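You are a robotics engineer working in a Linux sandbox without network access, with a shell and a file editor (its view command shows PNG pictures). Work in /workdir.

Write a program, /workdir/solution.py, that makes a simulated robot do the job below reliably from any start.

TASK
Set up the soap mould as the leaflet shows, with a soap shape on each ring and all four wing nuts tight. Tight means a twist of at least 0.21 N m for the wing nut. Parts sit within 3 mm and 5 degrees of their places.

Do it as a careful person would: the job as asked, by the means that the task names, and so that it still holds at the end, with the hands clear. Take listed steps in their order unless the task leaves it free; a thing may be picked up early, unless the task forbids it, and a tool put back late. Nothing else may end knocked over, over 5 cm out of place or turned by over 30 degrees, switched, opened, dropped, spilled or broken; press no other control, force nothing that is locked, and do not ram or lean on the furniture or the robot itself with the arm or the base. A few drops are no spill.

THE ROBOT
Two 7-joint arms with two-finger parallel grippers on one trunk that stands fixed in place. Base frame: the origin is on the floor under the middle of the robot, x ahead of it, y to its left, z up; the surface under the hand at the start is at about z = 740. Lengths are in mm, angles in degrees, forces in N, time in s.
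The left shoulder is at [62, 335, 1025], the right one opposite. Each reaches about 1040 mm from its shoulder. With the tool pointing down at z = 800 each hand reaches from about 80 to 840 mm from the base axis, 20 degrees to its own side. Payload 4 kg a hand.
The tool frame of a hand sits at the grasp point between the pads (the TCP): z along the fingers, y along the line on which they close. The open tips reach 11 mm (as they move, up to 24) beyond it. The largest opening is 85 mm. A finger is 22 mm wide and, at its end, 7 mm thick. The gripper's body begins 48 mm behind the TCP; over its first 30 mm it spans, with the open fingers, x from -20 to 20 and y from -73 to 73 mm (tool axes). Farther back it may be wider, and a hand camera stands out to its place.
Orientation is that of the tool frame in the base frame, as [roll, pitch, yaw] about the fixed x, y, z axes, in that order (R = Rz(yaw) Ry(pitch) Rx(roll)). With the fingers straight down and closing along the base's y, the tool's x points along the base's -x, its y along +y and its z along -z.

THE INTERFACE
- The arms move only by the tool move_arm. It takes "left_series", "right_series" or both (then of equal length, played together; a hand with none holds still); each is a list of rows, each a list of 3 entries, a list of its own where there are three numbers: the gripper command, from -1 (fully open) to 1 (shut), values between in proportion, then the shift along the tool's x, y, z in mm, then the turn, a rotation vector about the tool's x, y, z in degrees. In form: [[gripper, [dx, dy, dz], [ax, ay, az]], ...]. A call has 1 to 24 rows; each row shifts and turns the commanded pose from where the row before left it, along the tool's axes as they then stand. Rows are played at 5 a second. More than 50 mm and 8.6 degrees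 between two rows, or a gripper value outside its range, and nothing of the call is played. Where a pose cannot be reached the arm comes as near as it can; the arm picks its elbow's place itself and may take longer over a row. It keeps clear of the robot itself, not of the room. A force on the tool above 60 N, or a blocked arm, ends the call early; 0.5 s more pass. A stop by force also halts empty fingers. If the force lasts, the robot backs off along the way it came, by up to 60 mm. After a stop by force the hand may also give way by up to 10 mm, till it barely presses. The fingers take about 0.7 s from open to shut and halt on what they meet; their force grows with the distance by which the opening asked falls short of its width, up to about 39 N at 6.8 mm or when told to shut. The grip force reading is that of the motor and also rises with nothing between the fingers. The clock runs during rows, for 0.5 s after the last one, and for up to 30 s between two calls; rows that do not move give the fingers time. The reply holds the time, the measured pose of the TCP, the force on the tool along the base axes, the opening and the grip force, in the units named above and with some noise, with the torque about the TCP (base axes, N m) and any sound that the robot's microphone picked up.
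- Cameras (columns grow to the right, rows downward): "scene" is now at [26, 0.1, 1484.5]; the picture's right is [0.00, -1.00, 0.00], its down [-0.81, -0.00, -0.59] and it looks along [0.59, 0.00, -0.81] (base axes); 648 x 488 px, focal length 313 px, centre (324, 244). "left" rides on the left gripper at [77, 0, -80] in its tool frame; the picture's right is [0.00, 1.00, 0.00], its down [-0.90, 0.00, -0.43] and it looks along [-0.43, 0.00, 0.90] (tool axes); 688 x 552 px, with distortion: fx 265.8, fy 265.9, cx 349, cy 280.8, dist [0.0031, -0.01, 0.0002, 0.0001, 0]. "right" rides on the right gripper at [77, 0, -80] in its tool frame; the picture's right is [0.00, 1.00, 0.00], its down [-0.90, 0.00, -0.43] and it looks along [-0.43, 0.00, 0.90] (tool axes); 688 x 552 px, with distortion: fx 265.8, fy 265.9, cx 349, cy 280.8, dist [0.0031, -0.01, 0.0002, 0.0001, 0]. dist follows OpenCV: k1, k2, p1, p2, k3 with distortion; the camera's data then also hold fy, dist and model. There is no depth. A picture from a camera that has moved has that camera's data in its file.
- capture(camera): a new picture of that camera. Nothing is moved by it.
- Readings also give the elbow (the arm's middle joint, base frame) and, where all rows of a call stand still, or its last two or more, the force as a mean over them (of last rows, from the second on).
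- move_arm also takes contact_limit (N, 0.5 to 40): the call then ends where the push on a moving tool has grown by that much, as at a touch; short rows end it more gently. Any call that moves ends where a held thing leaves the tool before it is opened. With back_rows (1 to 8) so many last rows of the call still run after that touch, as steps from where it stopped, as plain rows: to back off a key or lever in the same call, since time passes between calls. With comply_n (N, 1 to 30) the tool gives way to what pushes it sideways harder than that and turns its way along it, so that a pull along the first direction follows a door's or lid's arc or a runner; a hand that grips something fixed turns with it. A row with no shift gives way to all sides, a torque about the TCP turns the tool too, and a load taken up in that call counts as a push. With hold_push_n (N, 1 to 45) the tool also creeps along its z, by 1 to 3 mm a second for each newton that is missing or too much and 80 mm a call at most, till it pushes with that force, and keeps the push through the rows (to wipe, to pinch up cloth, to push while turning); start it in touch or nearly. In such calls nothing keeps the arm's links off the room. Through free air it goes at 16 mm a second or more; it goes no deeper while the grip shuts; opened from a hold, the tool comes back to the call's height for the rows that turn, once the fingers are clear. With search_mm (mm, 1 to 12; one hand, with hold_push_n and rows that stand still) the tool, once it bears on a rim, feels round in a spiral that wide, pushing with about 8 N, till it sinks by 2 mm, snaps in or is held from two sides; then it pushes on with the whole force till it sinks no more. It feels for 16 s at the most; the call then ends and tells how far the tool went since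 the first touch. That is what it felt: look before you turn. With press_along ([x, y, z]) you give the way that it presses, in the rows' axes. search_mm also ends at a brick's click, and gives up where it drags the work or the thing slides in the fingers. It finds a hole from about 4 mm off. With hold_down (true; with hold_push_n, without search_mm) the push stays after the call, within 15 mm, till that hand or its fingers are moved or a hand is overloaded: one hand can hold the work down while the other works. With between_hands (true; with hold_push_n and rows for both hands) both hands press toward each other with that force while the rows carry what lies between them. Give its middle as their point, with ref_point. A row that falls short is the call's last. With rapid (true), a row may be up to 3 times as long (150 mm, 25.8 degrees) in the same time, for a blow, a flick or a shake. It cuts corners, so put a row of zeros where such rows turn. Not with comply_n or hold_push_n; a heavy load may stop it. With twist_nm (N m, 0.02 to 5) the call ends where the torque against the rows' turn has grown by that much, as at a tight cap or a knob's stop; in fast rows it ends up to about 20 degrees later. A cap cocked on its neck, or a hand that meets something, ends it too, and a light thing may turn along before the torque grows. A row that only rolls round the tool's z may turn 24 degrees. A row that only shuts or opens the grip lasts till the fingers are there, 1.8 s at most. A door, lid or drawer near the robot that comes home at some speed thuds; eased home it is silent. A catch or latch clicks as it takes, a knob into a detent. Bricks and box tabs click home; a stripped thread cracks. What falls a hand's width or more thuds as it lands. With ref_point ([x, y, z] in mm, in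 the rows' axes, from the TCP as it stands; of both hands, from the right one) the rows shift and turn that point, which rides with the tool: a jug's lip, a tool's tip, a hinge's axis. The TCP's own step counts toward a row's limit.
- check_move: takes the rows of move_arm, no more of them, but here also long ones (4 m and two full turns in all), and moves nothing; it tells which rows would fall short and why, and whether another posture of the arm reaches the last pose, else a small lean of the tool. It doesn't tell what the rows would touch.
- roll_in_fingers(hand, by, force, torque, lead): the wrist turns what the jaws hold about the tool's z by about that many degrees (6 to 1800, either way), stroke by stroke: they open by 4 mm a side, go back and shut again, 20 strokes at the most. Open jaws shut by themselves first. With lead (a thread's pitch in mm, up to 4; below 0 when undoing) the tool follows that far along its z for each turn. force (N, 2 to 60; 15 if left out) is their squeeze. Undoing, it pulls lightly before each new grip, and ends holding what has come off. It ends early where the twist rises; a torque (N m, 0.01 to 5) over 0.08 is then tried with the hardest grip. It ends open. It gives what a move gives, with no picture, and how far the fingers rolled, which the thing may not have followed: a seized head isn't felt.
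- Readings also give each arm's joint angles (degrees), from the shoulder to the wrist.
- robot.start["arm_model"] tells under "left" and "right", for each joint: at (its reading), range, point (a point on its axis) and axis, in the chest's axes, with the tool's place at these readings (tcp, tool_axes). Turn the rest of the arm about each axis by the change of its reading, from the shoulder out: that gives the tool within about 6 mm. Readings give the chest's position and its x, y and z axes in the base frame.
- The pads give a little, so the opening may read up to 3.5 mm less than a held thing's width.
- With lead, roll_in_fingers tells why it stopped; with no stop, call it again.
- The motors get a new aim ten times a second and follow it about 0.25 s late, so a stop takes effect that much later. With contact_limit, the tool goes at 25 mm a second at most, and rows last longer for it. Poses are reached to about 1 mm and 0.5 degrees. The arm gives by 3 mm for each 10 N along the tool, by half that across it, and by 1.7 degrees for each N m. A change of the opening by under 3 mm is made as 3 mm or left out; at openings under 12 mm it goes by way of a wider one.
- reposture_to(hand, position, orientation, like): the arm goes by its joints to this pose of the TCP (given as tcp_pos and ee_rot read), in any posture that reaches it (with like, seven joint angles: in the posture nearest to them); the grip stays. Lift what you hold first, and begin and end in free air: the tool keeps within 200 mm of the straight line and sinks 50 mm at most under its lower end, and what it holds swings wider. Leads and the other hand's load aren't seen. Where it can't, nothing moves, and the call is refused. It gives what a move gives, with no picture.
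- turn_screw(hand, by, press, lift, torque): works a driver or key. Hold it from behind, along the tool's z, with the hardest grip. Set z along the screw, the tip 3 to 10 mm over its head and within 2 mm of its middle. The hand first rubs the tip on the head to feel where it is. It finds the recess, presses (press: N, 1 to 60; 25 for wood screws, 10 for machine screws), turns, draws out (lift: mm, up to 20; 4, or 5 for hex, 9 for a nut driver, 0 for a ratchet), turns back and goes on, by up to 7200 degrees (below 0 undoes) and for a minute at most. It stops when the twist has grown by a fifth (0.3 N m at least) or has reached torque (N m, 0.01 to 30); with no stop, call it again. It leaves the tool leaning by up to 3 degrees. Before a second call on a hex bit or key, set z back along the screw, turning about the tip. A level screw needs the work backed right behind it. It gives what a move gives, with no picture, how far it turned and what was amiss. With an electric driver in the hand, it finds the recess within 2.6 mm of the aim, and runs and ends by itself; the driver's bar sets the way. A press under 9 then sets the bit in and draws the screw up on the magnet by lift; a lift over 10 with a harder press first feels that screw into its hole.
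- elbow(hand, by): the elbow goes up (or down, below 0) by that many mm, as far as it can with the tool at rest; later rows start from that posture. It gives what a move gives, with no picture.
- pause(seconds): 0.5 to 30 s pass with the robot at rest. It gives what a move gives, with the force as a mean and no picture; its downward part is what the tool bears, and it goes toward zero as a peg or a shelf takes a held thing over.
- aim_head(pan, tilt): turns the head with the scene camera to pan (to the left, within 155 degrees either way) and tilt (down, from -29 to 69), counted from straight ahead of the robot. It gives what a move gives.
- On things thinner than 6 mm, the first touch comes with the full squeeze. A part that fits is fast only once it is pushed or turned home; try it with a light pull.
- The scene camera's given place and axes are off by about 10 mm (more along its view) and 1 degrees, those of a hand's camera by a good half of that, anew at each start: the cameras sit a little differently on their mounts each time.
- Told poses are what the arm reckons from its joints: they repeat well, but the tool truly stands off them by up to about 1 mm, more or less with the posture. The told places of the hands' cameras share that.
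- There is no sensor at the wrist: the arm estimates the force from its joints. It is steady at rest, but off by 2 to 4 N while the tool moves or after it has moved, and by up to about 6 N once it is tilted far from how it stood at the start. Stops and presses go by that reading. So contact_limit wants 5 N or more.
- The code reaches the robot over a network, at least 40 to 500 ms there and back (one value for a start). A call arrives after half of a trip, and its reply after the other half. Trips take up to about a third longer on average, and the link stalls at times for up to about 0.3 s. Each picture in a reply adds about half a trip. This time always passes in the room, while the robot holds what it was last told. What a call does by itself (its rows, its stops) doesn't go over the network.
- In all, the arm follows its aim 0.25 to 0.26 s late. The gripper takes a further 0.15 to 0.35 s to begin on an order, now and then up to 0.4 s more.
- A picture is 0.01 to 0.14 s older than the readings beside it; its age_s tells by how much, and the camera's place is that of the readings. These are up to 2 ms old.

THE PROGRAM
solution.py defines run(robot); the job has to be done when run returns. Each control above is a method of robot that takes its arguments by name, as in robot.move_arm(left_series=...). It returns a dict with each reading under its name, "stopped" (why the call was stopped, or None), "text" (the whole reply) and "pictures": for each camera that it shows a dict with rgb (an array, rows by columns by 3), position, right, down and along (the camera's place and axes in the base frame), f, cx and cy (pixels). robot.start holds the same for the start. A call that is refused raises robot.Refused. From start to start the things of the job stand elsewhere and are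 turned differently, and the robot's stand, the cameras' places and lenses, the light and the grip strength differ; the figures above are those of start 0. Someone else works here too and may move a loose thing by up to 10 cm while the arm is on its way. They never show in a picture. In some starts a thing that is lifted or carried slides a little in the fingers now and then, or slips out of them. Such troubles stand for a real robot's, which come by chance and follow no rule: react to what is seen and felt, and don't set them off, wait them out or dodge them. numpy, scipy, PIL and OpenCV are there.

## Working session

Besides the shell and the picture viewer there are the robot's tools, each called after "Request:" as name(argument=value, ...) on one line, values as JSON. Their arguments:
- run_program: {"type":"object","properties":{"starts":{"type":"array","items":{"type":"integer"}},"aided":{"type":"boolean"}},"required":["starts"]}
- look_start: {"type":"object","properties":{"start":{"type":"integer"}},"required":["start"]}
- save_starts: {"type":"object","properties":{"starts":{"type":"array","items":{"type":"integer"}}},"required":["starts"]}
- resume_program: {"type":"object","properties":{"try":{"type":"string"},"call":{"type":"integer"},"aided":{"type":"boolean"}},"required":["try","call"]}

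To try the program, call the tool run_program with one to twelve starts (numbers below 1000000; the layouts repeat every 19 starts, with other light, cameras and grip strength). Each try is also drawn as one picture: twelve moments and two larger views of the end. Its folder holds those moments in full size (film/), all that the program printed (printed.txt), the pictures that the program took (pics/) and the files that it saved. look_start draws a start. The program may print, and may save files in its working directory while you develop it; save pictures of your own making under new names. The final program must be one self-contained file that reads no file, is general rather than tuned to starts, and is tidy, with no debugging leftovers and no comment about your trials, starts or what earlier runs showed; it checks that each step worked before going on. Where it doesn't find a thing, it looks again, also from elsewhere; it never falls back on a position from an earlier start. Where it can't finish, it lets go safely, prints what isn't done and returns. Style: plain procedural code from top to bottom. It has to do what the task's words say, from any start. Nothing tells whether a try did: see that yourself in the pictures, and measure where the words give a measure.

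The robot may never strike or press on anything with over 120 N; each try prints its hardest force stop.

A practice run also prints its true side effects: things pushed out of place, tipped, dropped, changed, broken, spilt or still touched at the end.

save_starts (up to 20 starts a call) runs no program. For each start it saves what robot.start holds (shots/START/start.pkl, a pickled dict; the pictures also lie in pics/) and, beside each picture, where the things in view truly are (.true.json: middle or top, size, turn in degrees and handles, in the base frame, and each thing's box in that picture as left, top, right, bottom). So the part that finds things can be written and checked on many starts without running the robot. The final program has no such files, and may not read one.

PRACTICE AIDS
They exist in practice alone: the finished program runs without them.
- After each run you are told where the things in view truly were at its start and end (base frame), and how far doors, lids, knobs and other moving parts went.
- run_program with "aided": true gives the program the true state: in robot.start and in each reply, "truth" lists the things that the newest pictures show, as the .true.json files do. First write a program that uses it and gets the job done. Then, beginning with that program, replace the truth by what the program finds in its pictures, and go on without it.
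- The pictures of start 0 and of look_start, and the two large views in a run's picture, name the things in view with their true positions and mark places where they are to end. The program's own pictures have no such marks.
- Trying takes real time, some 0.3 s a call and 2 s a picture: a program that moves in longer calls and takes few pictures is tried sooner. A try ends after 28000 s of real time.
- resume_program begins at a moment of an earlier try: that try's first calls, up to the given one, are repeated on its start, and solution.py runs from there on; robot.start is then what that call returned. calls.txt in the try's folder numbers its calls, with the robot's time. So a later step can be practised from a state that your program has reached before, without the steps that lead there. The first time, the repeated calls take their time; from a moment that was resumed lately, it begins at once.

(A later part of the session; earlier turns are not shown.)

```bash
cd /workdir; cat src/a_parts.py src/b_arms.py
```

```text
"""Sets up the soap mould as its leaflet shows.

The hand cameras are calibrated on the mould base. Each part is then found by its
colour and outline, measured by fitting its edges, gripped, measured again in the
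hand, lined up over its place and felt home. Lengths are in mm, angles in degrees.
"""
from itertools import compress, product

import cv2
import numpy as np
from scipy.linalg import block_diag
from scipy.optimize import least_squares
from scipy.spatial.transform import Rotation

TABLE = 740.0       # height of the table top
FLOOR = 18.0        # heights from here on are over the underside of the mould base
LINER = 18.3
RIM = 58.0
CLAMP_TOP = 70.0
THREAD = 76.0       # how far down a nut slides on its stud before the thread takes it
STUD_TOP = 83.0
RACK = 8.0          # how far the rack holds its parts over the table
HUB = 14.7          # a nut's width across its hub
STUDS = [(x, y) for x in (-112, 112) for y in (-90, 90)]
RINGS = np.array([(x, y) for x in (-62, 0, 62) for y in (-41, 41)])
HANDS = ('left', 'right')
SIDE = {'left': 1, 'right': -1}
OTHER = {'left': 'right', 'right': 'left'}

arms = {}           # what is known of each arm and its camera
things = []         # what is known of the things on the table
room = {}           # how near the wall on the right may be, and how far the table surely reaches


class Trouble(Exception):
    """A step did not work."""


# ---------------------------------------------------------------- poses

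def frame(position=(0, 0, 0), yaw=0.0, pitch=0.0):
    pose = np.eye(4)
    pose[:3, :3] = Rotation.from_euler('yz', [pitch, yaw], degrees=True).as_matrix()
    pose[:3, 3] = position
    return pose


def tool_frame(position, azimuth, lean=0.0):
    """Fingers down with the camera on the side of azimuth; a lean turns its view away from them."""
    return frame(position, azimuth, -lean) @ np.diag([1.0, -1, -1, 1])


def apply(pose, points):
    return np.asarray(points, float) @ pose[:3, :3].T + pose[:3, 3]


def inverse(pose):
    return np.linalg.inv(pose)


def shifted(pose, shift):
    return frame(shift) @ pose


def raised(pose, height):
    return shifted(pose, (0, 0, height))


def twisted(pose, twist):
    """The pose after a shift and a turn (radians) about its own origin, both in base axes."""
    result = shifted(pose, twist[:3])
    result[:3, :3] = Rotation.from_rotvec(twist[3:]).as_matrix() @ pose[:3, :3]
    return result


def twist_between(start, end):
    turn = Rotation.from_matrix(end[:3, :3] @ start[:3, :3].T).as_rotvec()
    return np.r_[end[:3, 3] - start[:3, 3], turn]


def yaw_of(pose):
    return np.degrees(np.arctan2(pose[1, 0], pose[0, 0]))


def wrap(angle, period=360.0):
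    return (angle + period / 2) % period - period / 2


def distance(a, b, lever):
    """How far two poses differ, a turn counting by its effect at this lever."""
    return np.linalg.norm(twist_between(a, b) * np.repeat((1, lever), 3))


def apart(a, b):
    return np.linalg.norm(a[:2, 3] - b[:2, 3])


# ---------------------------------------------------------------- the parts
# A part's frame has its origin under its middle, x along its length and z up.

def rectangle(x, y):
    return np.array([(-x, -y), (x, -y), (x, y), (-x, y)], float)


def arc(x, y, radius, start=0, end=360, count=20):
    angles = np.radians(np.linspace(start, end, count, endpoint=end - start < 360))
    return np.c_[x + radius * np.cos(angles), y + radius * np.sin(angles)]


def turned_copies(points, count):
    spatial = np.c_[points, np.zeros(len(points))]
    return np.vstack([apply(frame(yaw=360 * k / count), spatial)[:, :2] for k in range(count)])


def loop(outline, z, weight=1.0):
    """Edges round an outline, as rows of start, end and weight."""
    points = np.c_[outline, np.full(len(outline), z)]
    return np.c_[points, np.roll(points, -1, 0), np.full(len(points), weight)]


def prism(outline, low, high, low_weight=0.3):
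    count = len(outline)
    uprights = np.c_[outline, np.full(count, low), outline, np.full(count, high), np.full(count, 0.6)]
    return np.vstack([loop(outline, high), loop(outline, low, low_weight), uprights])


def plate(profile, half_thickness):
    """Edges of an upright plate with this side view."""
    edges = prism(np.array(profile, float), -half_thickness, half_thickness)[:, [0, 2, 1, 3, 5, 4, 6]]
    edges[:, 6] = np.where(np.maximum(edges[:, 2], edges[:, 5]) > 0, 1.0, 0.3)
    return edges


def part(top, height, colour, period, edges, solids, posts=(), bulk=None):
    """top: outline seen from above; period: the turn after which it looks the same; solids: boxes
    that hide what lies behind them; posts: upright cylinders; bulk: boxes to keep the hand out of."""
    bulk = bulk or [(*top.min(0), 0, *top.max(0), height)]
    bulk += [(x - radius, y - radius, 0, x + radius, y + radius, high + 2) for x, y, radius, _, high in posts]
    return dict(top=top, height=height, colour=colour, period=period, edges=edges,
                solids=np.array(solids, float), posts=posts, bulk=np.array(bulk, float))


def wall(half_length, half_width, grooves, holes):
    outline = [(-half_length, -half_width), (half_length, -half_width), (half_length, half_width)]
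    solids, last = [(-half_length, -half_width, 0, half_length, half_width - 5, 40)], half_length
    for middle, half in grooves:
        outline += [(middle + half, half_width), (middle + half, half_width - 5),
                    (middle - half, half_width - 5), (middle - half, half_width)]
        solids.append((middle + half, 0, 0, last, half_width, 40))
        last = middle - half
    outline.append((-half_length, half_width))
    solids.append((-half_length, 0, 0, last, half_width, 40))
    edges = np.vstack([prism(np.array(outline, float), 0, 40)] + [loop(arc(x, 0, 3.5), 40) for x in holes])
    return part(rectangle(half_length, half_width), 40, 'pine', 360, edges, solids)


def divider(colour, stretches):
    """stretches: from where to where the plate has which lower and upper edge."""
    profile = [(x, low) for *ends, low, _ in stretches for x in ends]
    profile += [(x, high) for *ends, _, high in stretches for x in ends][::-1]
    profile = [point for point, before in zip(profile, [None] + profile) if point != before]
    solids = [(start, -1.8, low, end, 1.8, high) for start, end, low, high in stretches]
    return part(rectangle(stretches[-1][1], 2), 40, colour, 180, plate(profile, 1.8), solids)


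def soap(outline, colour, period):
    middles = (outline + np.roll(outline, -1, 0)) / 2
    core = [(min(x, 0), min(y, 0), 0, max(x, 0), max(y, 0), 24) for x, y in middles[::3] * 0.9]
    edges = np.vstack([loop(outline, 24), loop(outline, 0, 0.3)])
    return part(outline, 24, colour, period, edges, core + [(-6, -6, 0, 6, 6, 24)])


def wing_nut():
    wing = np.array([(7.3, 1.3), (16.4, 9.1), (16.4, 15.1), (14.3, 17.6), (9.8, 17.6), (5.3, 9)])
    wings = [np.delete(plate(wing * (side, 1), 1.6), [5, 11], 0) for side in (1, -1)]
    edges = np.vstack([loop(arc(0, 0, 7.5), 9), loop(arc(0, 0, 3.3), 9), loop(arc(0, 0, 7.5), 0, 0.4)] + wings)
    solids = [(-x, -y, 0, x, y, 9) for x, y in arc(0, 0, 7.5, 15, 75, 5)]
    for inner, outer, low, high in ((7, 9.5, 4, 11), (8, 12, 5.5, 13.2), (10, 14, 7.6, 17.2), (14, 16.1, 9, 14)):
        solids += [(inner, -1.6, low, outer, 1.6, high), (-outer, -1.6, low, -inner, 1.6, high)]
    top = turned_copies(np.array([(16.3, 2), (6.5, 3), (3, 7.3), (-3, 7.3), (-6.5, 3), (-16.3, 2)]), 2)
    return part(top, 9, 'brass', 180, edges, solids, [(0, 0, 7.5, 1, 8)], [(-16.4, -2, 0, 16.4, 2, 17.6)])


def on_sheet(points):
    """Points of the leaning leaflet, given to the right of and up from the middle of its foot."""
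    right, up = np.moveaxis(np.asarray(points, float), -1, 0)
    return np.stack([up * np.sin(np.radians(30)), -right, 4 + up * np.cos(np.radians(30))], -1)


SHEET = on_sheet(rectangle(210, 148.5) + (0, 148.5))
PARTS = {
    'base': part(rectangle(132, 106), FLOOR, 'busy', 180,
                 np.vstack([loop(rectangle(90, 79), LINER), loop(rectangle(131.4, 105.4), FLOOR - 0.5, 0.7)]),
                 [(-131, -105, 0, 131, 105, FLOOR - 1)], [(x, y, 3, FLOOR + 3, STUD_TOP - 2) for x, y in STUDS]),
    'leaflet': part(rectangle(40, 210) + (40, 0), 4, 'white', 360,
                    np.c_[SHEET, np.roll(SHEET, -1, 0), np.ones(4)],
                    [(k * 15 + 15, -210, 0, 170, 210, k * 26 + 26) for k in range(10)],
                    bulk=[(k * 15 - 8, -218, 0, 180, 218, k * 26 + 30) for k in range(10)]),
    'rack': part(rectangle(70, 92), 15, None, 180, None, [(-66, -80, 0, 66, 80, 14)]),
    'long wall': wall(127, 10, [(97, 6.5), (31, 2.5), (-31, 2.5), (-97, 6.5)], (-112, 112)),
    'end wall': wall(84, 5.7, [(0, 2.5)], ()),
    'long divider': divider('blue', [(-95, -33.5, 0, 39.7), (-33.5, -28.5, 0, 19.5), (-28.5, 28.5, 0, 39.7),
                                     (28.5, 33.5, 0, 19.5), (33.5, 95, 0, 39.7)]),
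    'cross divider': divider('white', [(-84, -2.5, 0, 39.7), (-2.5, 2.5, 20.5, 39.7), (2.5, 84, 0, 39.7)]),
    'clamp bar': part(rectangle(101, 16), 12, 'brown', 180,
                      np.vstack([prism(rectangle(100.9, 15.9), 0, 12), loop(arc(-90, 0, 3.75), 12),
                                 loop(arc(90, 0, 3.75), 12)]), [(-100.9, -15.9, 0, 100.9, 15.9, 12)]),
    'heart': soap(np.vstack([[(0, -15.5)], arc(8, 6.5, 9, -42, 150, 12), arc(-8, 6.5, 9, 30, 222, 12)]), 'red', 360),
    'star': soap(turned_copies(np.vstack([arc(0, 14.9, 2.1, 20, 160, 4), [(-5.5, 7.5)]]), 5), 'yellow', 72),
    'flower': soap(turned_copies(arc(0, 10.3, 6.2, 4, 176, 7)[:-1], 6), 'purple', 60),
    'stud': part(arc(0, 0, 3), 13, None, 360, np.vstack([loop(arc(0, 0, 2.1), 13), loop(arc(0, 0, 3), 0, 0.3)]),
                 [(-x, -y, 0, x, y, 9.5) for x, y in arc(0, 0, 3, 20, 70, 3)], [(0, 0, 3, 0, 9.5)]),
    'wing nut': wing_nut(),
}
SOAPS = ('heart', 'star', 'flower')
RACKED = ('end wall', 'long divider', 'cross divider')


def size_of(kind):
    return np.abs(PARTS[kind]['top']).max()


def is_small(kind):
    return size_of(kind) < 30


def finger_tip(opening):
    """How far the tips reach beyond the TCP."""
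    return 24.3 - 57.15 * (1 - np.sqrt(1 - ((opening / 2 - 5) / 57.15) ** 2))


def hand_boxes(opening):
    """The gripper as boxes in the tool frame."""
    tip, inner = finger_tip(opening), opening / 2
    finger = [(-11, inner, tip - 38, 11, inner + 7.5, tip), (-8, inner, tip - 38, 8, inner + 14, tip - 15),
              (-18, inner / 2 + 10, -60, 18, inner + 22, tip - 40), (-12, inner, -75, 12, inner / 2 + 52, tip - 44)]
    mirrored = [(x0, -y1, z0, x1, -y0, z1) for x0, y0, z0, x1, y1, z1 in finger]
    return np.array(finger + mirrored + [(-24, -40, -75, 24, 40, -55)])


WRIST_BOXES = np.array([(45, -25, -115, 105, 25, -62)]
                       + [(-x, -y, -330, x, y, -75) for x, y in ((48, 15), (36, 36), (15, 48))])


def corners(box):
    return np.array([(box[i], box[j], box[k]) for i in (0, 3) for j in (1, 4) for k in (2, 5)], float)


def thing(kind, pose, placed=False):
    return dict(kind=kind, pose=pose, placed=placed)


def all_of(*kinds):
    return [t for t in things if t['kind'] in kinds]


def loose(*kinds):
    return [t for t in all_of(*kinds) if not t['placed']]


def mould():
    """The base and all that is set on it."""
    return all_of('base') + [t for t in things if t['placed']]


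def others(*left_out):
    return [t for t in things if not any(t is gone for gone in left_out)]


# ---------------------------------------------------------------- the arms

CARRY = TABLE + 150     # height of the TCP on its ways
ELBOW_ROOM = 85.0       # how far the elbow keeps from the wall
ELBOW_SHARE = {'left': -0.15, 'right': 0.0}     # how much of the hand's turn the elbow may take
REST = {'left': (330, 480, 1030), 'right': (330, -335, 1030)}
STILL = [0.0, 0.0, 0.0]
SHORT = 'unable to reach its goal'


def note(reply):
    for hand in HANDS:
        pose = frame(reply[hand + '_tcp_pos'])
        pose[:3, :3] = Rotation.from_euler('xyz', reply[hand + '_ee_rot'], degrees=True).as_matrix()
        arms[hand].update(tool=pose, joints=np.array(reply[hand + '_joint angles']),
                          width=reply[hand + '_grip_width'], twist=reply[hand + '_wrist_torque'][2])
        arms[hand]['force'] = np.array(reply[hand + '_wrist_force'])  # dev
    return reply


def forward(hand, joints):
    """The tool's pose, and each joint's axis and a point on it."""
    model, pose, axes, points = arms[hand]['model'], arms[hand]['chest'], [], []
    given = np.array(model['axis']) / np.linalg.norm(model['axis'], axis=1)[:, None]
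    turns = Rotation.from_rotvec(given * np.radians(joints - model['at'])[:, None]).as_matrix()
    for axis, point, turn in zip(given, np.array(model['point']), turns):
        axes.append(pose[:3, :3] @ axis)
        points.append(apply(pose, point))
        step = np.eye(4)
        step[:3, :3], step[:3, 3] = turn, point - turn @ point
        pose = pose @ step
    tool = np.eye(4)
    tool[:3, :3], tool[:3, 3] = np.array(model['tool_axes']).T, model['tcp']
    return pose @ tool, np.array(axes), np.array(points)


def elbow(hand, joints):
    return forward(hand, joints)[2][3]


def wrist(pose):
    return apply(pose, (0, 0, -310))


def bearing(hand, pose):
    """The direction from the shoulder to the wrist."""
    offset = wrist(pose) - arms[hand]['shoulder']
    return np.degrees(np.arctan2(offset[1], offset[0]))


def wrist_turn(hand, pose):
    """How far the camera is turned from pointing away from the shoulder, in the last joint's sense."""
    return -SIDE[hand] * wrap(yaw_of(pose) - bearing(hand, pose))


def present_turn(hand):
    last = arms[hand]['joints'][6]
    return last + wrap(wrist_turn(hand, arms[hand]['tool']) - last)


def nudge(hand, joints, pose, free=1):
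    """Joint angles nearer to this pose by the least motion of the free joints, and how far off the tool was."""
    tool, axes, points = forward(hand, joints)
    error = twist_between(tool, pose) * (1, 1, 1, 300, 300, 300)
    jacobian = np.vstack([np.cross(axes, tool[:3, 3] - points).T, 300 * axes.T]) * free
    step = np.linalg.solve(jacobian.T @ jacobian + 25 * np.eye(7), jacobian.T @ error)
    return joints + np.degrees(np.clip(step, -0.4, 0.4)), np.linalg.norm(error)


def posture(hand, pose):
    """Joint angles with the elbow up, and how near they come to a limit (below 0: out of reach)."""
    turn = wrist_turn(hand, pose)
    joints = np.array([-SIDE[hand] * bearing(hand, pose), 35, ELBOW_SHARE[hand] * turn, 85, 0, 60, turn])
    for _ in range(25):
        joints, error = nudge(hand, joints, pose, (1, 1, 0, 1, 1, 1, 1))
        if error < 0.5:
            break
    limits = np.array(arms[hand]['model']['range'])
    return joints, np.minimum(joints - limits[:, 0], limits[:, 1] - joints).min() - error


def astray(hand, joints):
    """Whether the elbow has swung far from its top, or toward the wall."""
    shoulder, middle, end = forward(hand, joints)[2][[1, 3, 5]]
    aside = np.cross(end - shoulder, middle - shoulder)[2] / np.linalg.norm((end - shoulder)[:2])
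    return abs(aside) > 130 or (aside < 0 and middle[1] < room['wall'] + ELBOW_ROOM)


def off_wall(tool):
    outline = np.vstack([corners(box) for box in np.vstack([hand_boxes(85), WRIST_BOXES])])
    return apply(tool, outline)[:, 1].min() - room['wall']


def grip_for(opening):
    return float(np.clip(1 - 2 * opening / 85, -1, 1))


def steps_to(start, end, turn=None, length=45.0, angle=8.0):
    """Poses on the straight way, turning about the vertical by turn if it is given."""
    turn = wrap(yaw_of(end) - yaw_of(start)) if turn is None else turn
    rest = Rotation.from_matrix((frame(yaw=turn) @ start)[:3, :3].T @ end[:3, :3]).as_rotvec()
    shift = end[:3, 3] - start[:3, 3]
    count = int(max(1, np.ceil(np.linalg.norm(shift) / length),
                    np.ceil((abs(turn) + np.degrees(np.linalg.norm(rest))) / angle)))
    poses = []
    for share in np.arange(1, count + 1) / count:
        pose = frame(start[:3, 3] + share * shift, share * turn)
        pose[:3, :3] = pose[:3, :3] @ start[:3, :3] @ Rotation.from_rotvec(share * rest).as_matrix()
        poses.append(pose)
    return poses


def play(robot, hand, rows, **options):
    """Plays rows of shift and turn. Returns why the hand stopped short, or None."""
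    for first in range(0, len(rows), 24):
        series = [[arms[hand]['grip'], *row] for row in rows[first:first + 24]]
        stopped = note(robot.move_arm(**{hand + '_series': series}, **options))['stopped']
        if stopped:
            return stopped


def follow(robot, hand, goals, **options):
    """Goes through these poses. Returns why the hand stopped short, or None."""
    goals = list(goals)
    while goals:
        rows, last = [], arms[hand]['tool']
        while goals and len(rows) < 24:
            for pose in steps_to(last, goals.pop(0), length=48, angle=8.4):
                step, last = inverse(last) @ pose, pose
                rows.append([step[:3, 3].tolist(), Rotation.from_matrix(step[:3, :3]).as_rotvec(degrees=True).tolist()])
        stopped = play(robot, hand, rows, **options)
        if stopped or distance(arms[hand]['tool'], last, 150) > 10:
            return stopped or SHORT


def glide(robot, hand, poses):
    """Follows these poses, raising the elbow wherever it is about to swing out."""
    while True:
        joints, count = arms[hand]['joints'], 0
        for pose in poses:
            joints = nudge(hand, nudge(hand, joints, pose)[0], pose)[0]
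            if count > 1 and astray(hand, joints):
                break
            count += 1
        stopped, poses = follow(robot, hand, poses[:count]), poses[count:]
        if stopped or not poses:
            return stopped
        note(robot.elbow(hand=hand, by=200))


def move(robot, hand, goal, length=45.0, **options):
    return follow(robot, hand, steps_to(arms[hand]['tool'], goal, length=length), **options)


def check(stopped):
    if stopped:
        raise Trouble('the hand was ' + stopped)


def set_grip(robot, hand, opening):
    arms[hand]['grip'] = grip_for(opening)
    play(robot, hand, [[STILL, STILL]])


def holding(hand):
    return arms[hand]['grip'] == 1 and arms[hand]['width'] > 2


def front_of_leaflet():
    return min([t['pose'][0, 3] - 90 for t in all_of('leaflet')], default=np.inf)


def way_to(hand, goal):
    """Up, back from the leaflet, across with the wrist turning the way it can, forward and down."""
    start = arms[hand]['tool']
    turn = (bearing(hand, goal) - SIDE[hand] * wrist_turn(hand, goal)
            - bearing(hand, start) + SIDE[hand] * present_turn(hand))
    front = np.inf if apart(start, goal) < 60 and abs(turn) < 30 else front_of_leaflet()
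    high = [raised(pose, max(0, CARRY - pose[2, 3])) for pose in (start, goal)]
    back = [shifted(pose, (min(0, front - pose[0, 3]), 0, 0)) for pose in high]
    across = steps_to(back[0], back[1], turn, length=40)
    shoulder = arms[hand]['shoulder'][:2]
    near = min([270] + [np.linalg.norm(wrist(pose)[:2] - shoulder) for pose in back])
    for pose in across:
        offset = wrist(pose)[:2] - shoulder
        pose[:2, 3] += offset * max(0, near / np.linalg.norm(offset) - 1)
        pose[1, 3] -= min(0, off_wall(pose))
    poses = []
    for leg in (steps_to(start, high[0]), steps_to(high[0], back[0]), across, steps_to(back[1], high[1]),
                steps_to(high[1], goal)):
        last = poses[-1] if poses else start
        if len(leg) > 1 or not np.allclose(leg[0], last, atol=1e-3):
            poses += ([last] if poses else []) + leg
    return poses or [goal]


def straighten(robot, hand, pose):
    """Goes to this pose by the joints, in the planned posture."""
    angles = Rotation.from_matrix(pose[:3, :3]).as_euler('xyz', degrees=True)
    note(robot.reposture_to(hand=hand, position=pose[:3, 3].tolist(), orientation=angles.tolist(),
                            like=posture(hand, pose)[0].tolist()))


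def aloft(hand, pose):
    """An easy pose high over the table, on the way to or from this one."""
    across = SIDE[hand] * np.clip(SIDE[hand] * pose[1, 3], 50, 330)
    return tool_frame((420, across, TABLE + 290), yaw_of(pose))


def travel(robot, hand, goal):
    """Goes to a pose through free air, with the other hand out of the way."""
    park(robot, OTHER[hand])
    arms[hand]['parked'] = False
    stopped = glide(robot, hand, way_to(hand, goal))
    if stopped == SHORT:
        print('      SHORT', hand, goal[:3, 3].round(), arms[hand]['tool'][:3, 3].round(), arms[hand]['joints'])  # dev
        glide(robot, hand, way_to(hand, aloft(hand, arms[hand]['tool'])))
        straighten(robot, hand, aloft(hand, goal))
        stopped = glide(robot, hand, way_to(hand, goal))
    check(stopped)


def rest_pose(hand):
    return tool_frame(REST[hand], 90)


def park(robot, hand):
    if not arms[hand]['parked']:
        rest = rest_pose(hand)
        stopped = glide(robot, hand, way_to(hand, rest))
        if stopped or np.abs(arms[hand]['joints'] - posture(hand, rest)[0]).max() > 20:
            straighten(robot, hand, rest)
        arms[hand]['parked'] = True


def park_both(robot):
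    for hand in HANDS:
        park(robot, hand)
```

```bash
cd /workdir; cat src/c_see.py
```

```text
# ---------------------------------------------------------------- seeing

# Hue, its tolerance, the saturation that counts in full and the least brightness, against the table's.
COLOURS = {'pine': (-60, 16, 0.22, -0.25), 'brown': (-33, 15, 0.2, -0.75), 'blue': (135, 30, 0.18, -0.6),
           'red': (4, 16, 0.45, -0.7), 'yellow': (-80, 14, 0.5, -0.35), 'purple': (50, 20, 0.3, -0.7),
           'brass': (-74, 20, 0.3, -1.6)}


def camera_pose(picture):
    pose = frame(picture['position'])
    pose[:3, :3] = Rotation.from_matrix(np.array([picture[k] for k in ('right', 'down', 'along')]).T).as_matrix()
    return pose


def look(robot, hand):
    arm = arms[hand]
    note(robot.pause(seconds=0.5))
    picture = robot.capture(camera=hand)['pictures'][hand]
    rgb = picture['rgb'].astype(np.float32)
    view = dict(hand=hand, tool=arm['tool'], pose=arm['tool'] @ arm['mount'], width=arm['width'],
                focal=np.array([picture['f'], picture['fy']]), centre=np.array([picture['cx'], picture['cy']]),
                dist=picture['dist'], rgb=rgb, light=cv2.GaussianBlur((rgb / 255) ** 2.2, (0, 0), 0.7))
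    view['clear'] = clear_of_hand(view)
    return view


def look_from_head(robot):
    picture = robot.capture(camera='scene')['pictures']['scene']
    return dict(pose=camera_pose(picture), focal=np.full(2, picture['f']), dist=np.zeros(5),
                centre=np.array([picture['cx'], picture['cy']]), rgb=picture['rgb'].astype(np.float32))


def project(view, points):
    local = apply(inverse(view['pose']), points)
    depth = np.maximum(local[..., 2], 1.0)
    x, y = local[..., 0] / depth, local[..., 1] / depth
    r2 = np.minimum(x * x + y * y, 3.5)
    k1, k2, p1, p2, k3 = view['dist']
    scale = 1 + r2 * (k1 + r2 * (k2 + r2 * k3))
    return np.stack([x * scale + 2 * p1 * x * y + p2 * (r2 + 2 * x * x),
                     y * scale + p1 * (r2 + 2 * y * y) + 2 * p2 * x * y], -1) * view['focal'] + view['centre']


def sample(image, pixels, how=cv2.INTER_LINEAR):
    pixels = np.clip(pixels, -1e4, 1e4).astype(np.float32)
    return cv2.remap(image, pixels[..., 0], pixels[..., 1], how)


def blank(mask, view, pose, boxes, margin):
    """Strikes boxes from a mask of the picture."""
    for box in boxes:
        points = apply(pose, corners(box))
        if apply(inverse(view['pose']), points)[:, 2].min() > 5:
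            ends = np.linspace(points[:, None], points[None], 4).reshape(-1, 3)
            hull = cv2.convexHull(np.clip(project(view, ends), -3000, 3000).round().astype(np.int32))
            cv2.fillConvexPoly(mask, hull, 0)
            cv2.polylines(mask, [hull], True, 0, 2 * margin + 1)


def clear_of_hand(view):
    mask = np.zeros(view['rgb'].shape[:2], np.uint8)
    mask[4:-4, 4:-4] = 1
    blank(mask, view, view['tool'], hand_boxes(view['width']), 2 if arms[view['hand']]['calibrated'] else 20)
    other = arms[OTHER[view['hand']]]
    blank(mask, view, other['tool'], np.vstack([hand_boxes(other['width']), WRIST_BOXES]), 2)
    return mask


def tones(view):
    """Redness, blueness and brightness of each pixel, as logarithms against the table's."""
    if 'tones' not in view:
        log = np.log(cv2.GaussianBlur(view['rgb'], (0, 0), 0.8) + 6)
        values = np.dstack([log[..., 0] - log[..., 1], log[..., 2] - log[..., 1], log.max(2)])
        lit = values[(view['clear'] > 0) & (values[..., 2] > 4.4) & (values[..., 2] < 5.54)][::7]
        arm = arms[view['hand']]
        if 'table' not in arm:
            cool = lit[:, 1] - lit[:, 0]
            arm['table'] = np.median(lit[cool > np.percentile(cool, 85) - 0.08], 0)
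        like = lit[np.linalg.norm(lit[:, :2] - arm['table'][:2], axis=1) < 0.05]
        view['tones'] = values - (np.median(like, 0) if len(like) > 1500 else arm['table'])
    return view['tones']


def likeness(view, colour):
    """How much each pixel looks like this colour, from 0 to 1."""
    red, blue, bright = np.moveaxis(tones(view), 2, 0)
    saturation = np.hypot(red, blue)
    if colour == 'white':
        return np.clip(1.6 - saturation / 0.15, 0, 1) * np.clip((bright + 0.3) / 0.7, 0, 1)
    if colour == 'busy':
        return np.maximum(np.clip(saturation / 0.12 - 0.7, 0, 1), np.clip(bright / 0.12 - 1, 0, 1))
    hue, tolerance, full, darkest = COLOURS[colour]
    off = wrap(np.degrees(np.arctan2(blue, red)) - hue) / tolerance
    return (np.exp(-0.5 * off ** 4) * np.clip(2 * saturation / full - 1, 0, 1)
            * np.clip((bright - darkest) / 0.25 + 0.3, 0, 1)).astype(np.float32)


def hidden(points, eye, bodies):
    covered = np.zeros(len(points), bool)
    for body in bodies:
        local, solids = inverse(body['pose']), PARTS[body['kind']]['solids']
        origin = apply(local, eye)
        rays = (apply(local, points) - origin + 1e-9)[:, None]
        low, high = (solids[:, :3] + 0.15 - origin) / rays, (solids[:, 3:] - 0.15 - origin) / rays
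        enter, leave = np.minimum(low, high).max(2), np.maximum(low, high).min(2)
        covered |= ((enter < leave) & (enter < 1) & (leave > 0)).any(1)
    return covered


def edge_points(view, body):
    """Points a few pixels apart along a body's edges, with their directions and weights."""
    model, eye = PARTS[body['kind']], view['pose'][:3, 3]
    edges = [model['edges']]
    for x, y, radius, low, high in model['posts']:
        sight = (x, y) - apply(inverse(body['pose']), eye)[:2]
        across = np.array([-sight[1], sight[0]]) * radius / max(np.linalg.norm(sight), 1)
        edges += [[*side, low, *side, high, 0.7] for side in ((x, y) + across, (x, y) - across)]
    edges = np.vstack(edges)
    starts, spans = apply(body['pose'], edges[:, :3]), (edges[:, 3:6] - edges[:, :3]) @ body['pose'][:3, :3].T
    sights = starts + spans / 2 - eye
    pixels = np.linalg.norm(np.cross(spans, sights), axis=1) * view['focal'][0] / (sights ** 2).sum(1)
    counts = np.clip(pixels / 3, 1, 120).astype(int)
    index = np.repeat(np.arange(len(edges)), counts)
    shares = np.concatenate([(np.arange(n) + 0.5) / n for n in counts])
    weights = edges[:, 6] * np.minimum(pixels / 3, 1)
    directions = spans / np.linalg.norm(spans, axis=1)[:, None]
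    return starts[index] + spans[index] * shares[:, None], directions[index], weights[index]


def trace(view, bodies, blockers, reach):
    """How strongly the picture changes across the bodies' visible edges, up to reach pixels to each side."""
    points, directions, weights = map(np.concatenate, zip(*[edge_points(view, body) for body in bodies]))
    pixels = project(view, points)
    seen = sample(view['clear'], pixels[None], cv2.INTER_NEAREST)[0] > 0
    near = [body for body in blockers if apart(body['pose'], bodies[0]['pose']) < 330]
    seen[seen] = ~hidden(points[seen], view['pose'][:3, 3], bodies + near)
    if seen.sum() < 8:
        return None
    points, directions, weights, pixels = points[seen], directions[seen], weights[seen], pixels[seen]
    along = project(view, points + 0.2 * directions) - pixels
    along /= np.linalg.norm(along, axis=1)[:, None] + 1e-9
    normal = np.c_[-along[:, 1], along[:, 0]]
    gain = np.stack([((project(view, points + 0.1 * axis) - pixels) * normal).sum(1) * 10 for axis in np.eye(3)], 1)
    offsets = np.arange(-np.ceil(reach) - 1.5, np.ceil(reach) + 1.6, 0.5)
    lines = pixels[:, None] + normal[:, None] * offsets[:, None]
    profile = sum(sample(view['light'], lines + side * along[:, None], cv2.INTER_CUBIC) for side in (-1, 0, 1)) / 3
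    rise = profile[:, 3:] - profile[:, :-3]
    change = np.linalg.norm(rise, axis=2)
    level = np.maximum(profile[:, 3:] + profile[:, :-3], 0).mean(2) / 2 + 0.01
    strength = np.clip(change / level ** 0.6 / 0.16 - 0.15, 0, 1)
    strength *= sample(view['clear'], (lines[:, 3:] + lines[:, :-3]) / 2, cv2.INTER_NEAREST)
    lever, across = points - bodies[0]['pose'][:3, 3], bodies[0]['pose'][:3, 1]
    return dict(offsets=(offsets[3:] + offsets[:-3]) / 2, change=change, strength=strength, weights=weights,
                pixels=pixels,  # dev
                jacobian=np.c_[gain, np.cross(lever, gain)], sense=np.sign(rise.sum(2)),
                widening=gain @ across * np.sign(lever @ across))


def nearest_edges(traced, reach):
    """For each point the offset of the likeliest edge in the picture, its strength and its brighter side."""
    change, offsets = traced['change'], traced['offsets']
    peaks = (change[:, 1:-1] > change[:, :-2]) & (change[:, 1:-1] >= change[:, 2:])
    score = peaks * traced['strength'][:, 1:-1] * np.exp(-0.5 * (offsets[1:-1] / (0.6 * reach)) ** 2)
    rows, best = np.arange(len(change)), score.argmax(1) + 1
    before, peak, after = (change[rows, best + k] for k in (-1, 0, 1))
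    fine = np.clip(0.25 * (before - after) / np.minimum(before - 2 * peak + after, -1e-9), -0.5, 0.5)
    return offsets[best] + fine, traced['strength'][rows, best] * (score.max(1) > 0), traced['sense'][rows, best]


def move_bodies(bodies, twist):
    change = twisted(bodies[0]['pose'], twist) @ inverse(bodies[0]['pose'])
    for body in bodies:
        body['pose'] = change @ body['pose']


def sweep(views, bodies, blockers, shift, turn, plane=np.eye(4)):
    """Moves the bodies in the x-y plane of this frame, by up to a shift and a turn about the
    first one's origin, to where most of their edges show."""
    model = PARTS[bodies[0]['kind']]
    top = apply(bodies[0]['pose'], (0, 0, model['height']))
    scale = views[0]['focal'][0] / max(min(np.linalg.norm(view['pose'][:3, 3] - top) for view in views) / 1.2, 70)
    size = size_of(bodies[0]['kind'])
    swing = np.radians(turn) * size
    step = max(1.2 / scale, shift / 10, swing / 8)
    shifts, swings = (np.arange(-round(limit / step), round(limit / step) + 1) * step for limit in (shift, swing))
    grid = np.stack(np.meshgrid(shifts, shifts, swings), -1).reshape(-1, 3)
    twists = np.c_[grid[:, :2] @ plane[:3, :2].T, np.outer(grid[:, 2] / size, plane[:3, 2])]
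    score = np.zeros(len(grid))
    for view in views:
        traced = trace(view, bodies, blockers, min(60, (1.4 * shift + swing) * scale))
        if traced:
            change, offsets = traced['change'], traced['offsets']
            crests = traced['strength'] * (change >= cv2.dilate(change, np.ones((1, 3), np.uint8)))
            spread = 2 * int(step * scale) + 1
            crests = cv2.blur(cv2.dilate(crests, np.ones((1, spread), np.uint8)), (spread, 1))
            rows = np.arange(0, len(crests), 1 + len(crests) // 400)
            columns = ((twists @ traced['jacobian'][rows].T - offsets[0]) * 2).round().astype(int)
            shown = crests[rows, np.clip(columns, 0, len(offsets) - 1)]
            score += shown @ traced['weights'][rows] * len(crests) / len(rows)
    distance = (grid ** 2).sum(1) / (2 * shift ** 2 + swing ** 2)
    move_bodies(bodies, twists[np.argmax(score * (1 - 0.1 * distance))])


def fit(views, bodies, blockers, slack, reaches=(5, 3, 2, 1.5), axes=np.eye(4)):
    """Moves the bodies as one onto their edges in the pictures. slack: how far they may be off along and
    about each of the axes. Returns the share of their visible edges that the pictures bear out."""
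    start, support, both = bodies[0]['pose'], 0.0, np.kron(np.eye(2), axes[:3, :3])
    stiffness = both @ np.diag(1 / (np.r_[slack[:3], np.radians(slack[3:])] + 1e-4) ** 2) @ both.T
    for reach in reaches:
        traces = [t for t in (trace(view, bodies, blockers, reach) for view in views) if t]
        if not traces:
            return 0.0
        offsets, strengths, senses = zip(*[nearest_edges(t, reach) for t in traces])
        offsets, strengths = np.concatenate(offsets), np.concatenate(strengths)
        jacobian, weights = (np.concatenate([t[key] for t in traces]) for key in ('jacobian', 'weights'))
        # Two more unknowns for each picture: how far bright areas spread, and how wide the light makes a body look.
        jacobian = np.c_[jacobian, block_diag(*senses).T, block_diag(*[t['widening'] for t in traces]).T]
        prior = block_diag(stiffness, np.eye(2 * len(traces)) / 0.2 ** 2)
        so_far = np.r_[twist_between(start, bodies[0]['pose']), np.zeros(2 * len(traces))]
        twist = 0 * so_far
        for width in (0.6 * reach, 0.4 * reach, 0.25 * reach, 0.25 * reach):
            trust = 4 * weights * strengths / (1 + ((offsets - jacobian @ twist) / width) ** 2) ** 2
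            twist = np.linalg.solve(jacobian.T @ (jacobian * trust[:, None]) + prior,
                                    jacobian.T @ (trust * offsets) - prior @ so_far)
        move_bodies(bodies, twist[:6])
        agrees = (np.abs(offsets - jacobian @ twist) < 0.8) * np.minimum(2 * strengths, 1)
        support = agrees @ weights / (weights.sum() + 3)
    return support


ON_TABLE = (10, 10, 0, 0, 0, 10)
ON_MOULD = (5, 5, 0.3, 0.02, 0.02, 3)


def plan_view(views, colour, known, centre, span, height, step):
    """The pictures' likeness to a colour on a level plane, with known things struck out."""
    xs, ys = (centre[k] + np.arange(-span[k], span[k] + step / 2, step) for k in (0, 1))
    grid = np.dstack([*np.meshgrid(xs, ys), np.full((len(ys), len(xs)), height)])
    total, weights = 0, 1e-9
    for view in views:
        mask = view['clear'].copy()
        for body in known:
            if body['kind'] != 'rack':
                blank(mask, view, body['pose'], PARTS[body['kind']]['bulk'], 2)
        pixels, sights = project(view, grid), view['pose'][:3, 3] - grid
        distance = np.linalg.norm(sights, axis=2)
        weight = sample(mask, pixels, cv2.INTER_NEAREST) * (sights[..., 2] / distance) ** 6 * (300 / distance) ** 2
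        total, weights = total + weight * sample(likeness(view, colour), pixels), weights + weight
    return (total / weights).astype(np.float32), xs, ys


def stencil(kind, yaw, step):
    """A filter for the part's top against a band around it."""
    top = PARTS[kind]['top']
    outline = apply(frame(yaw=yaw), np.c_[top, np.zeros(len(top))])[:, :2] / step
    band = int(8 / step)
    half = np.abs(outline).max(0).astype(int) + band + 2
    inside = np.zeros(2 * half[::-1] + 1, np.uint8)
    cv2.fillPoly(inside, [((outline + half) * 16).round().astype(np.int32)], 1, shift=4)
    around = cv2.dilate(inside, cv2.getStructuringElement(cv2.MORPH_ELLIPSE, (2 * band + 1,) * 2)) - inside
    return (inside / inside.sum() - around / around.sum()).astype(np.float32)


def sightings(kind, views, known, centre, span, count):
    """The likeliest places of a part by its colour and outline, best first, with their scores."""
    model, size = PARTS[kind], size_of(kind)
    step = 1.5 if size < 30 or max(span) < 200 else 2.5
    scene, xs, ys = plan_view(views, model['colour'], known, centre, np.add(span, size), TABLE + model['height'], step)
    yaws = np.arange(0, model['period'], 12) if size < 30 else np.arange(0, 180, 2.5)
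    best, best_yaw = np.full(scene.shape, -1.0, np.float32), np.zeros(scene.shape)
    for yaw in yaws:
        score = cv2.filter2D(scene, -1, stencil(kind, yaw, step), borderType=cv2.BORDER_CONSTANT)
        best_yaw[score > best] = yaw
        best = np.maximum(best, score)
    best *= np.outer(np.abs(ys - centre[1]) <= span[1], np.abs(xs - centre[0]) <= span[0])
    found = []
    for _ in range(count):
        row, column = np.unravel_index(best.argmax(), best.shape)
        pose = frame((xs[column], ys[row], TABLE), best_yaw[row, column])
        found.append((float(best[row, column]), pose))
        taken = rectangle(*(np.abs(model['top']).max(0) + 12))
        outline = (apply(pose, np.c_[taken, np.zeros(4)])[:, :2] - (xs[0], ys[0])) / step
        cv2.fillPoly(best, [outline.round().astype(np.int32)], 0)
    return found


def groove_contrast(views, body):
    """How much more a wall's top is broken on its grooved side than on the other."""
    half_width = PARTS[body['kind']]['top'][:, 1].max()
    middles = (0,) if body['kind'] == 'end wall' else (-97, -31, 31, 97)
    total = 0.0
    for view, middle in product(views, middles):
        strips = np.dstack([*np.meshgrid(middle + np.arange(-16.0, 17), np.array([1, -1]) * (half_width - 2.5)),
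                            np.full((2, 33), 40)])
        pixels = project(view, apply(body['pose'], strips))
        if sample(view['clear'], pixels, cv2.INTER_NEAREST).all():
            colours = np.log(sample(view['rgb'], pixels) + 6)
            plain = np.linspace(colours[:, :5].mean(1), colours[:, -5:].mean(1), 33, axis=1)
            breaks = cv2.blur(np.linalg.norm(colours - plain, axis=2), (3, 1))[:, 10:-10].max(1)
            total += (breaks[0] - breaks[1]) * np.linalg.norm(pixels[0, 0] - pixels[0, -1]) / 33
    return total


def best_fit(kind, poses, views, known, reaches):
    bodies = [thing(kind, pose) for pose in poses]
    return max(((fit(views, [body], known, ON_TABLE, reaches), body) for body in bodies), key=lambda result: result[0])


def measure(kind, pose, views, known, heights=None, shift=10):
    """The part that fits best near this pose, whichever way round, and how well it fits."""
    model, starts = PARTS[kind], []
    small = is_small(kind)
    views = sorted(views, key=lambda view: apart(view['pose'], pose))[:3]
    if heights is None:
        heights = {pose[2, 3]} | ({TABLE, TABLE + RACK} if kind in RACKED else set())
    for height, turn in product(heights, range(0, model['period'], 36) if small else (0,)):
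        body = thing(kind, frame((*pose[:2, 3], height), yaw_of(pose) + turn))
        sweep(views, [body], known, shift, 20 if small else 3)
        starts.append(body['pose'])
    support, body = best_fit(kind, starts, views, known, (5, 3, 2, 1.5))
    if not small and kind != 'base':
        slid = [body['pose'] @ frame((along, 0, 0)) for along in range(-21, 22, 3)]
        body = best_fit(kind, slid, views, known, (3, 1.5))[1]
        if kind.endswith('wall') and groove_contrast(views, body) < 0:
            body['pose'] = body['pose'] @ frame(yaw=180)
        support = fit(views, [body], known, ON_TABLE, (3, 2, 1.5))
    turn = wrap(yaw_of(body['pose']) - yaw_of(pose), model['period'])
    body['pose'] = frame(body['pose'][:3, 3], yaw_of(pose) + turn)
    return support, body
```

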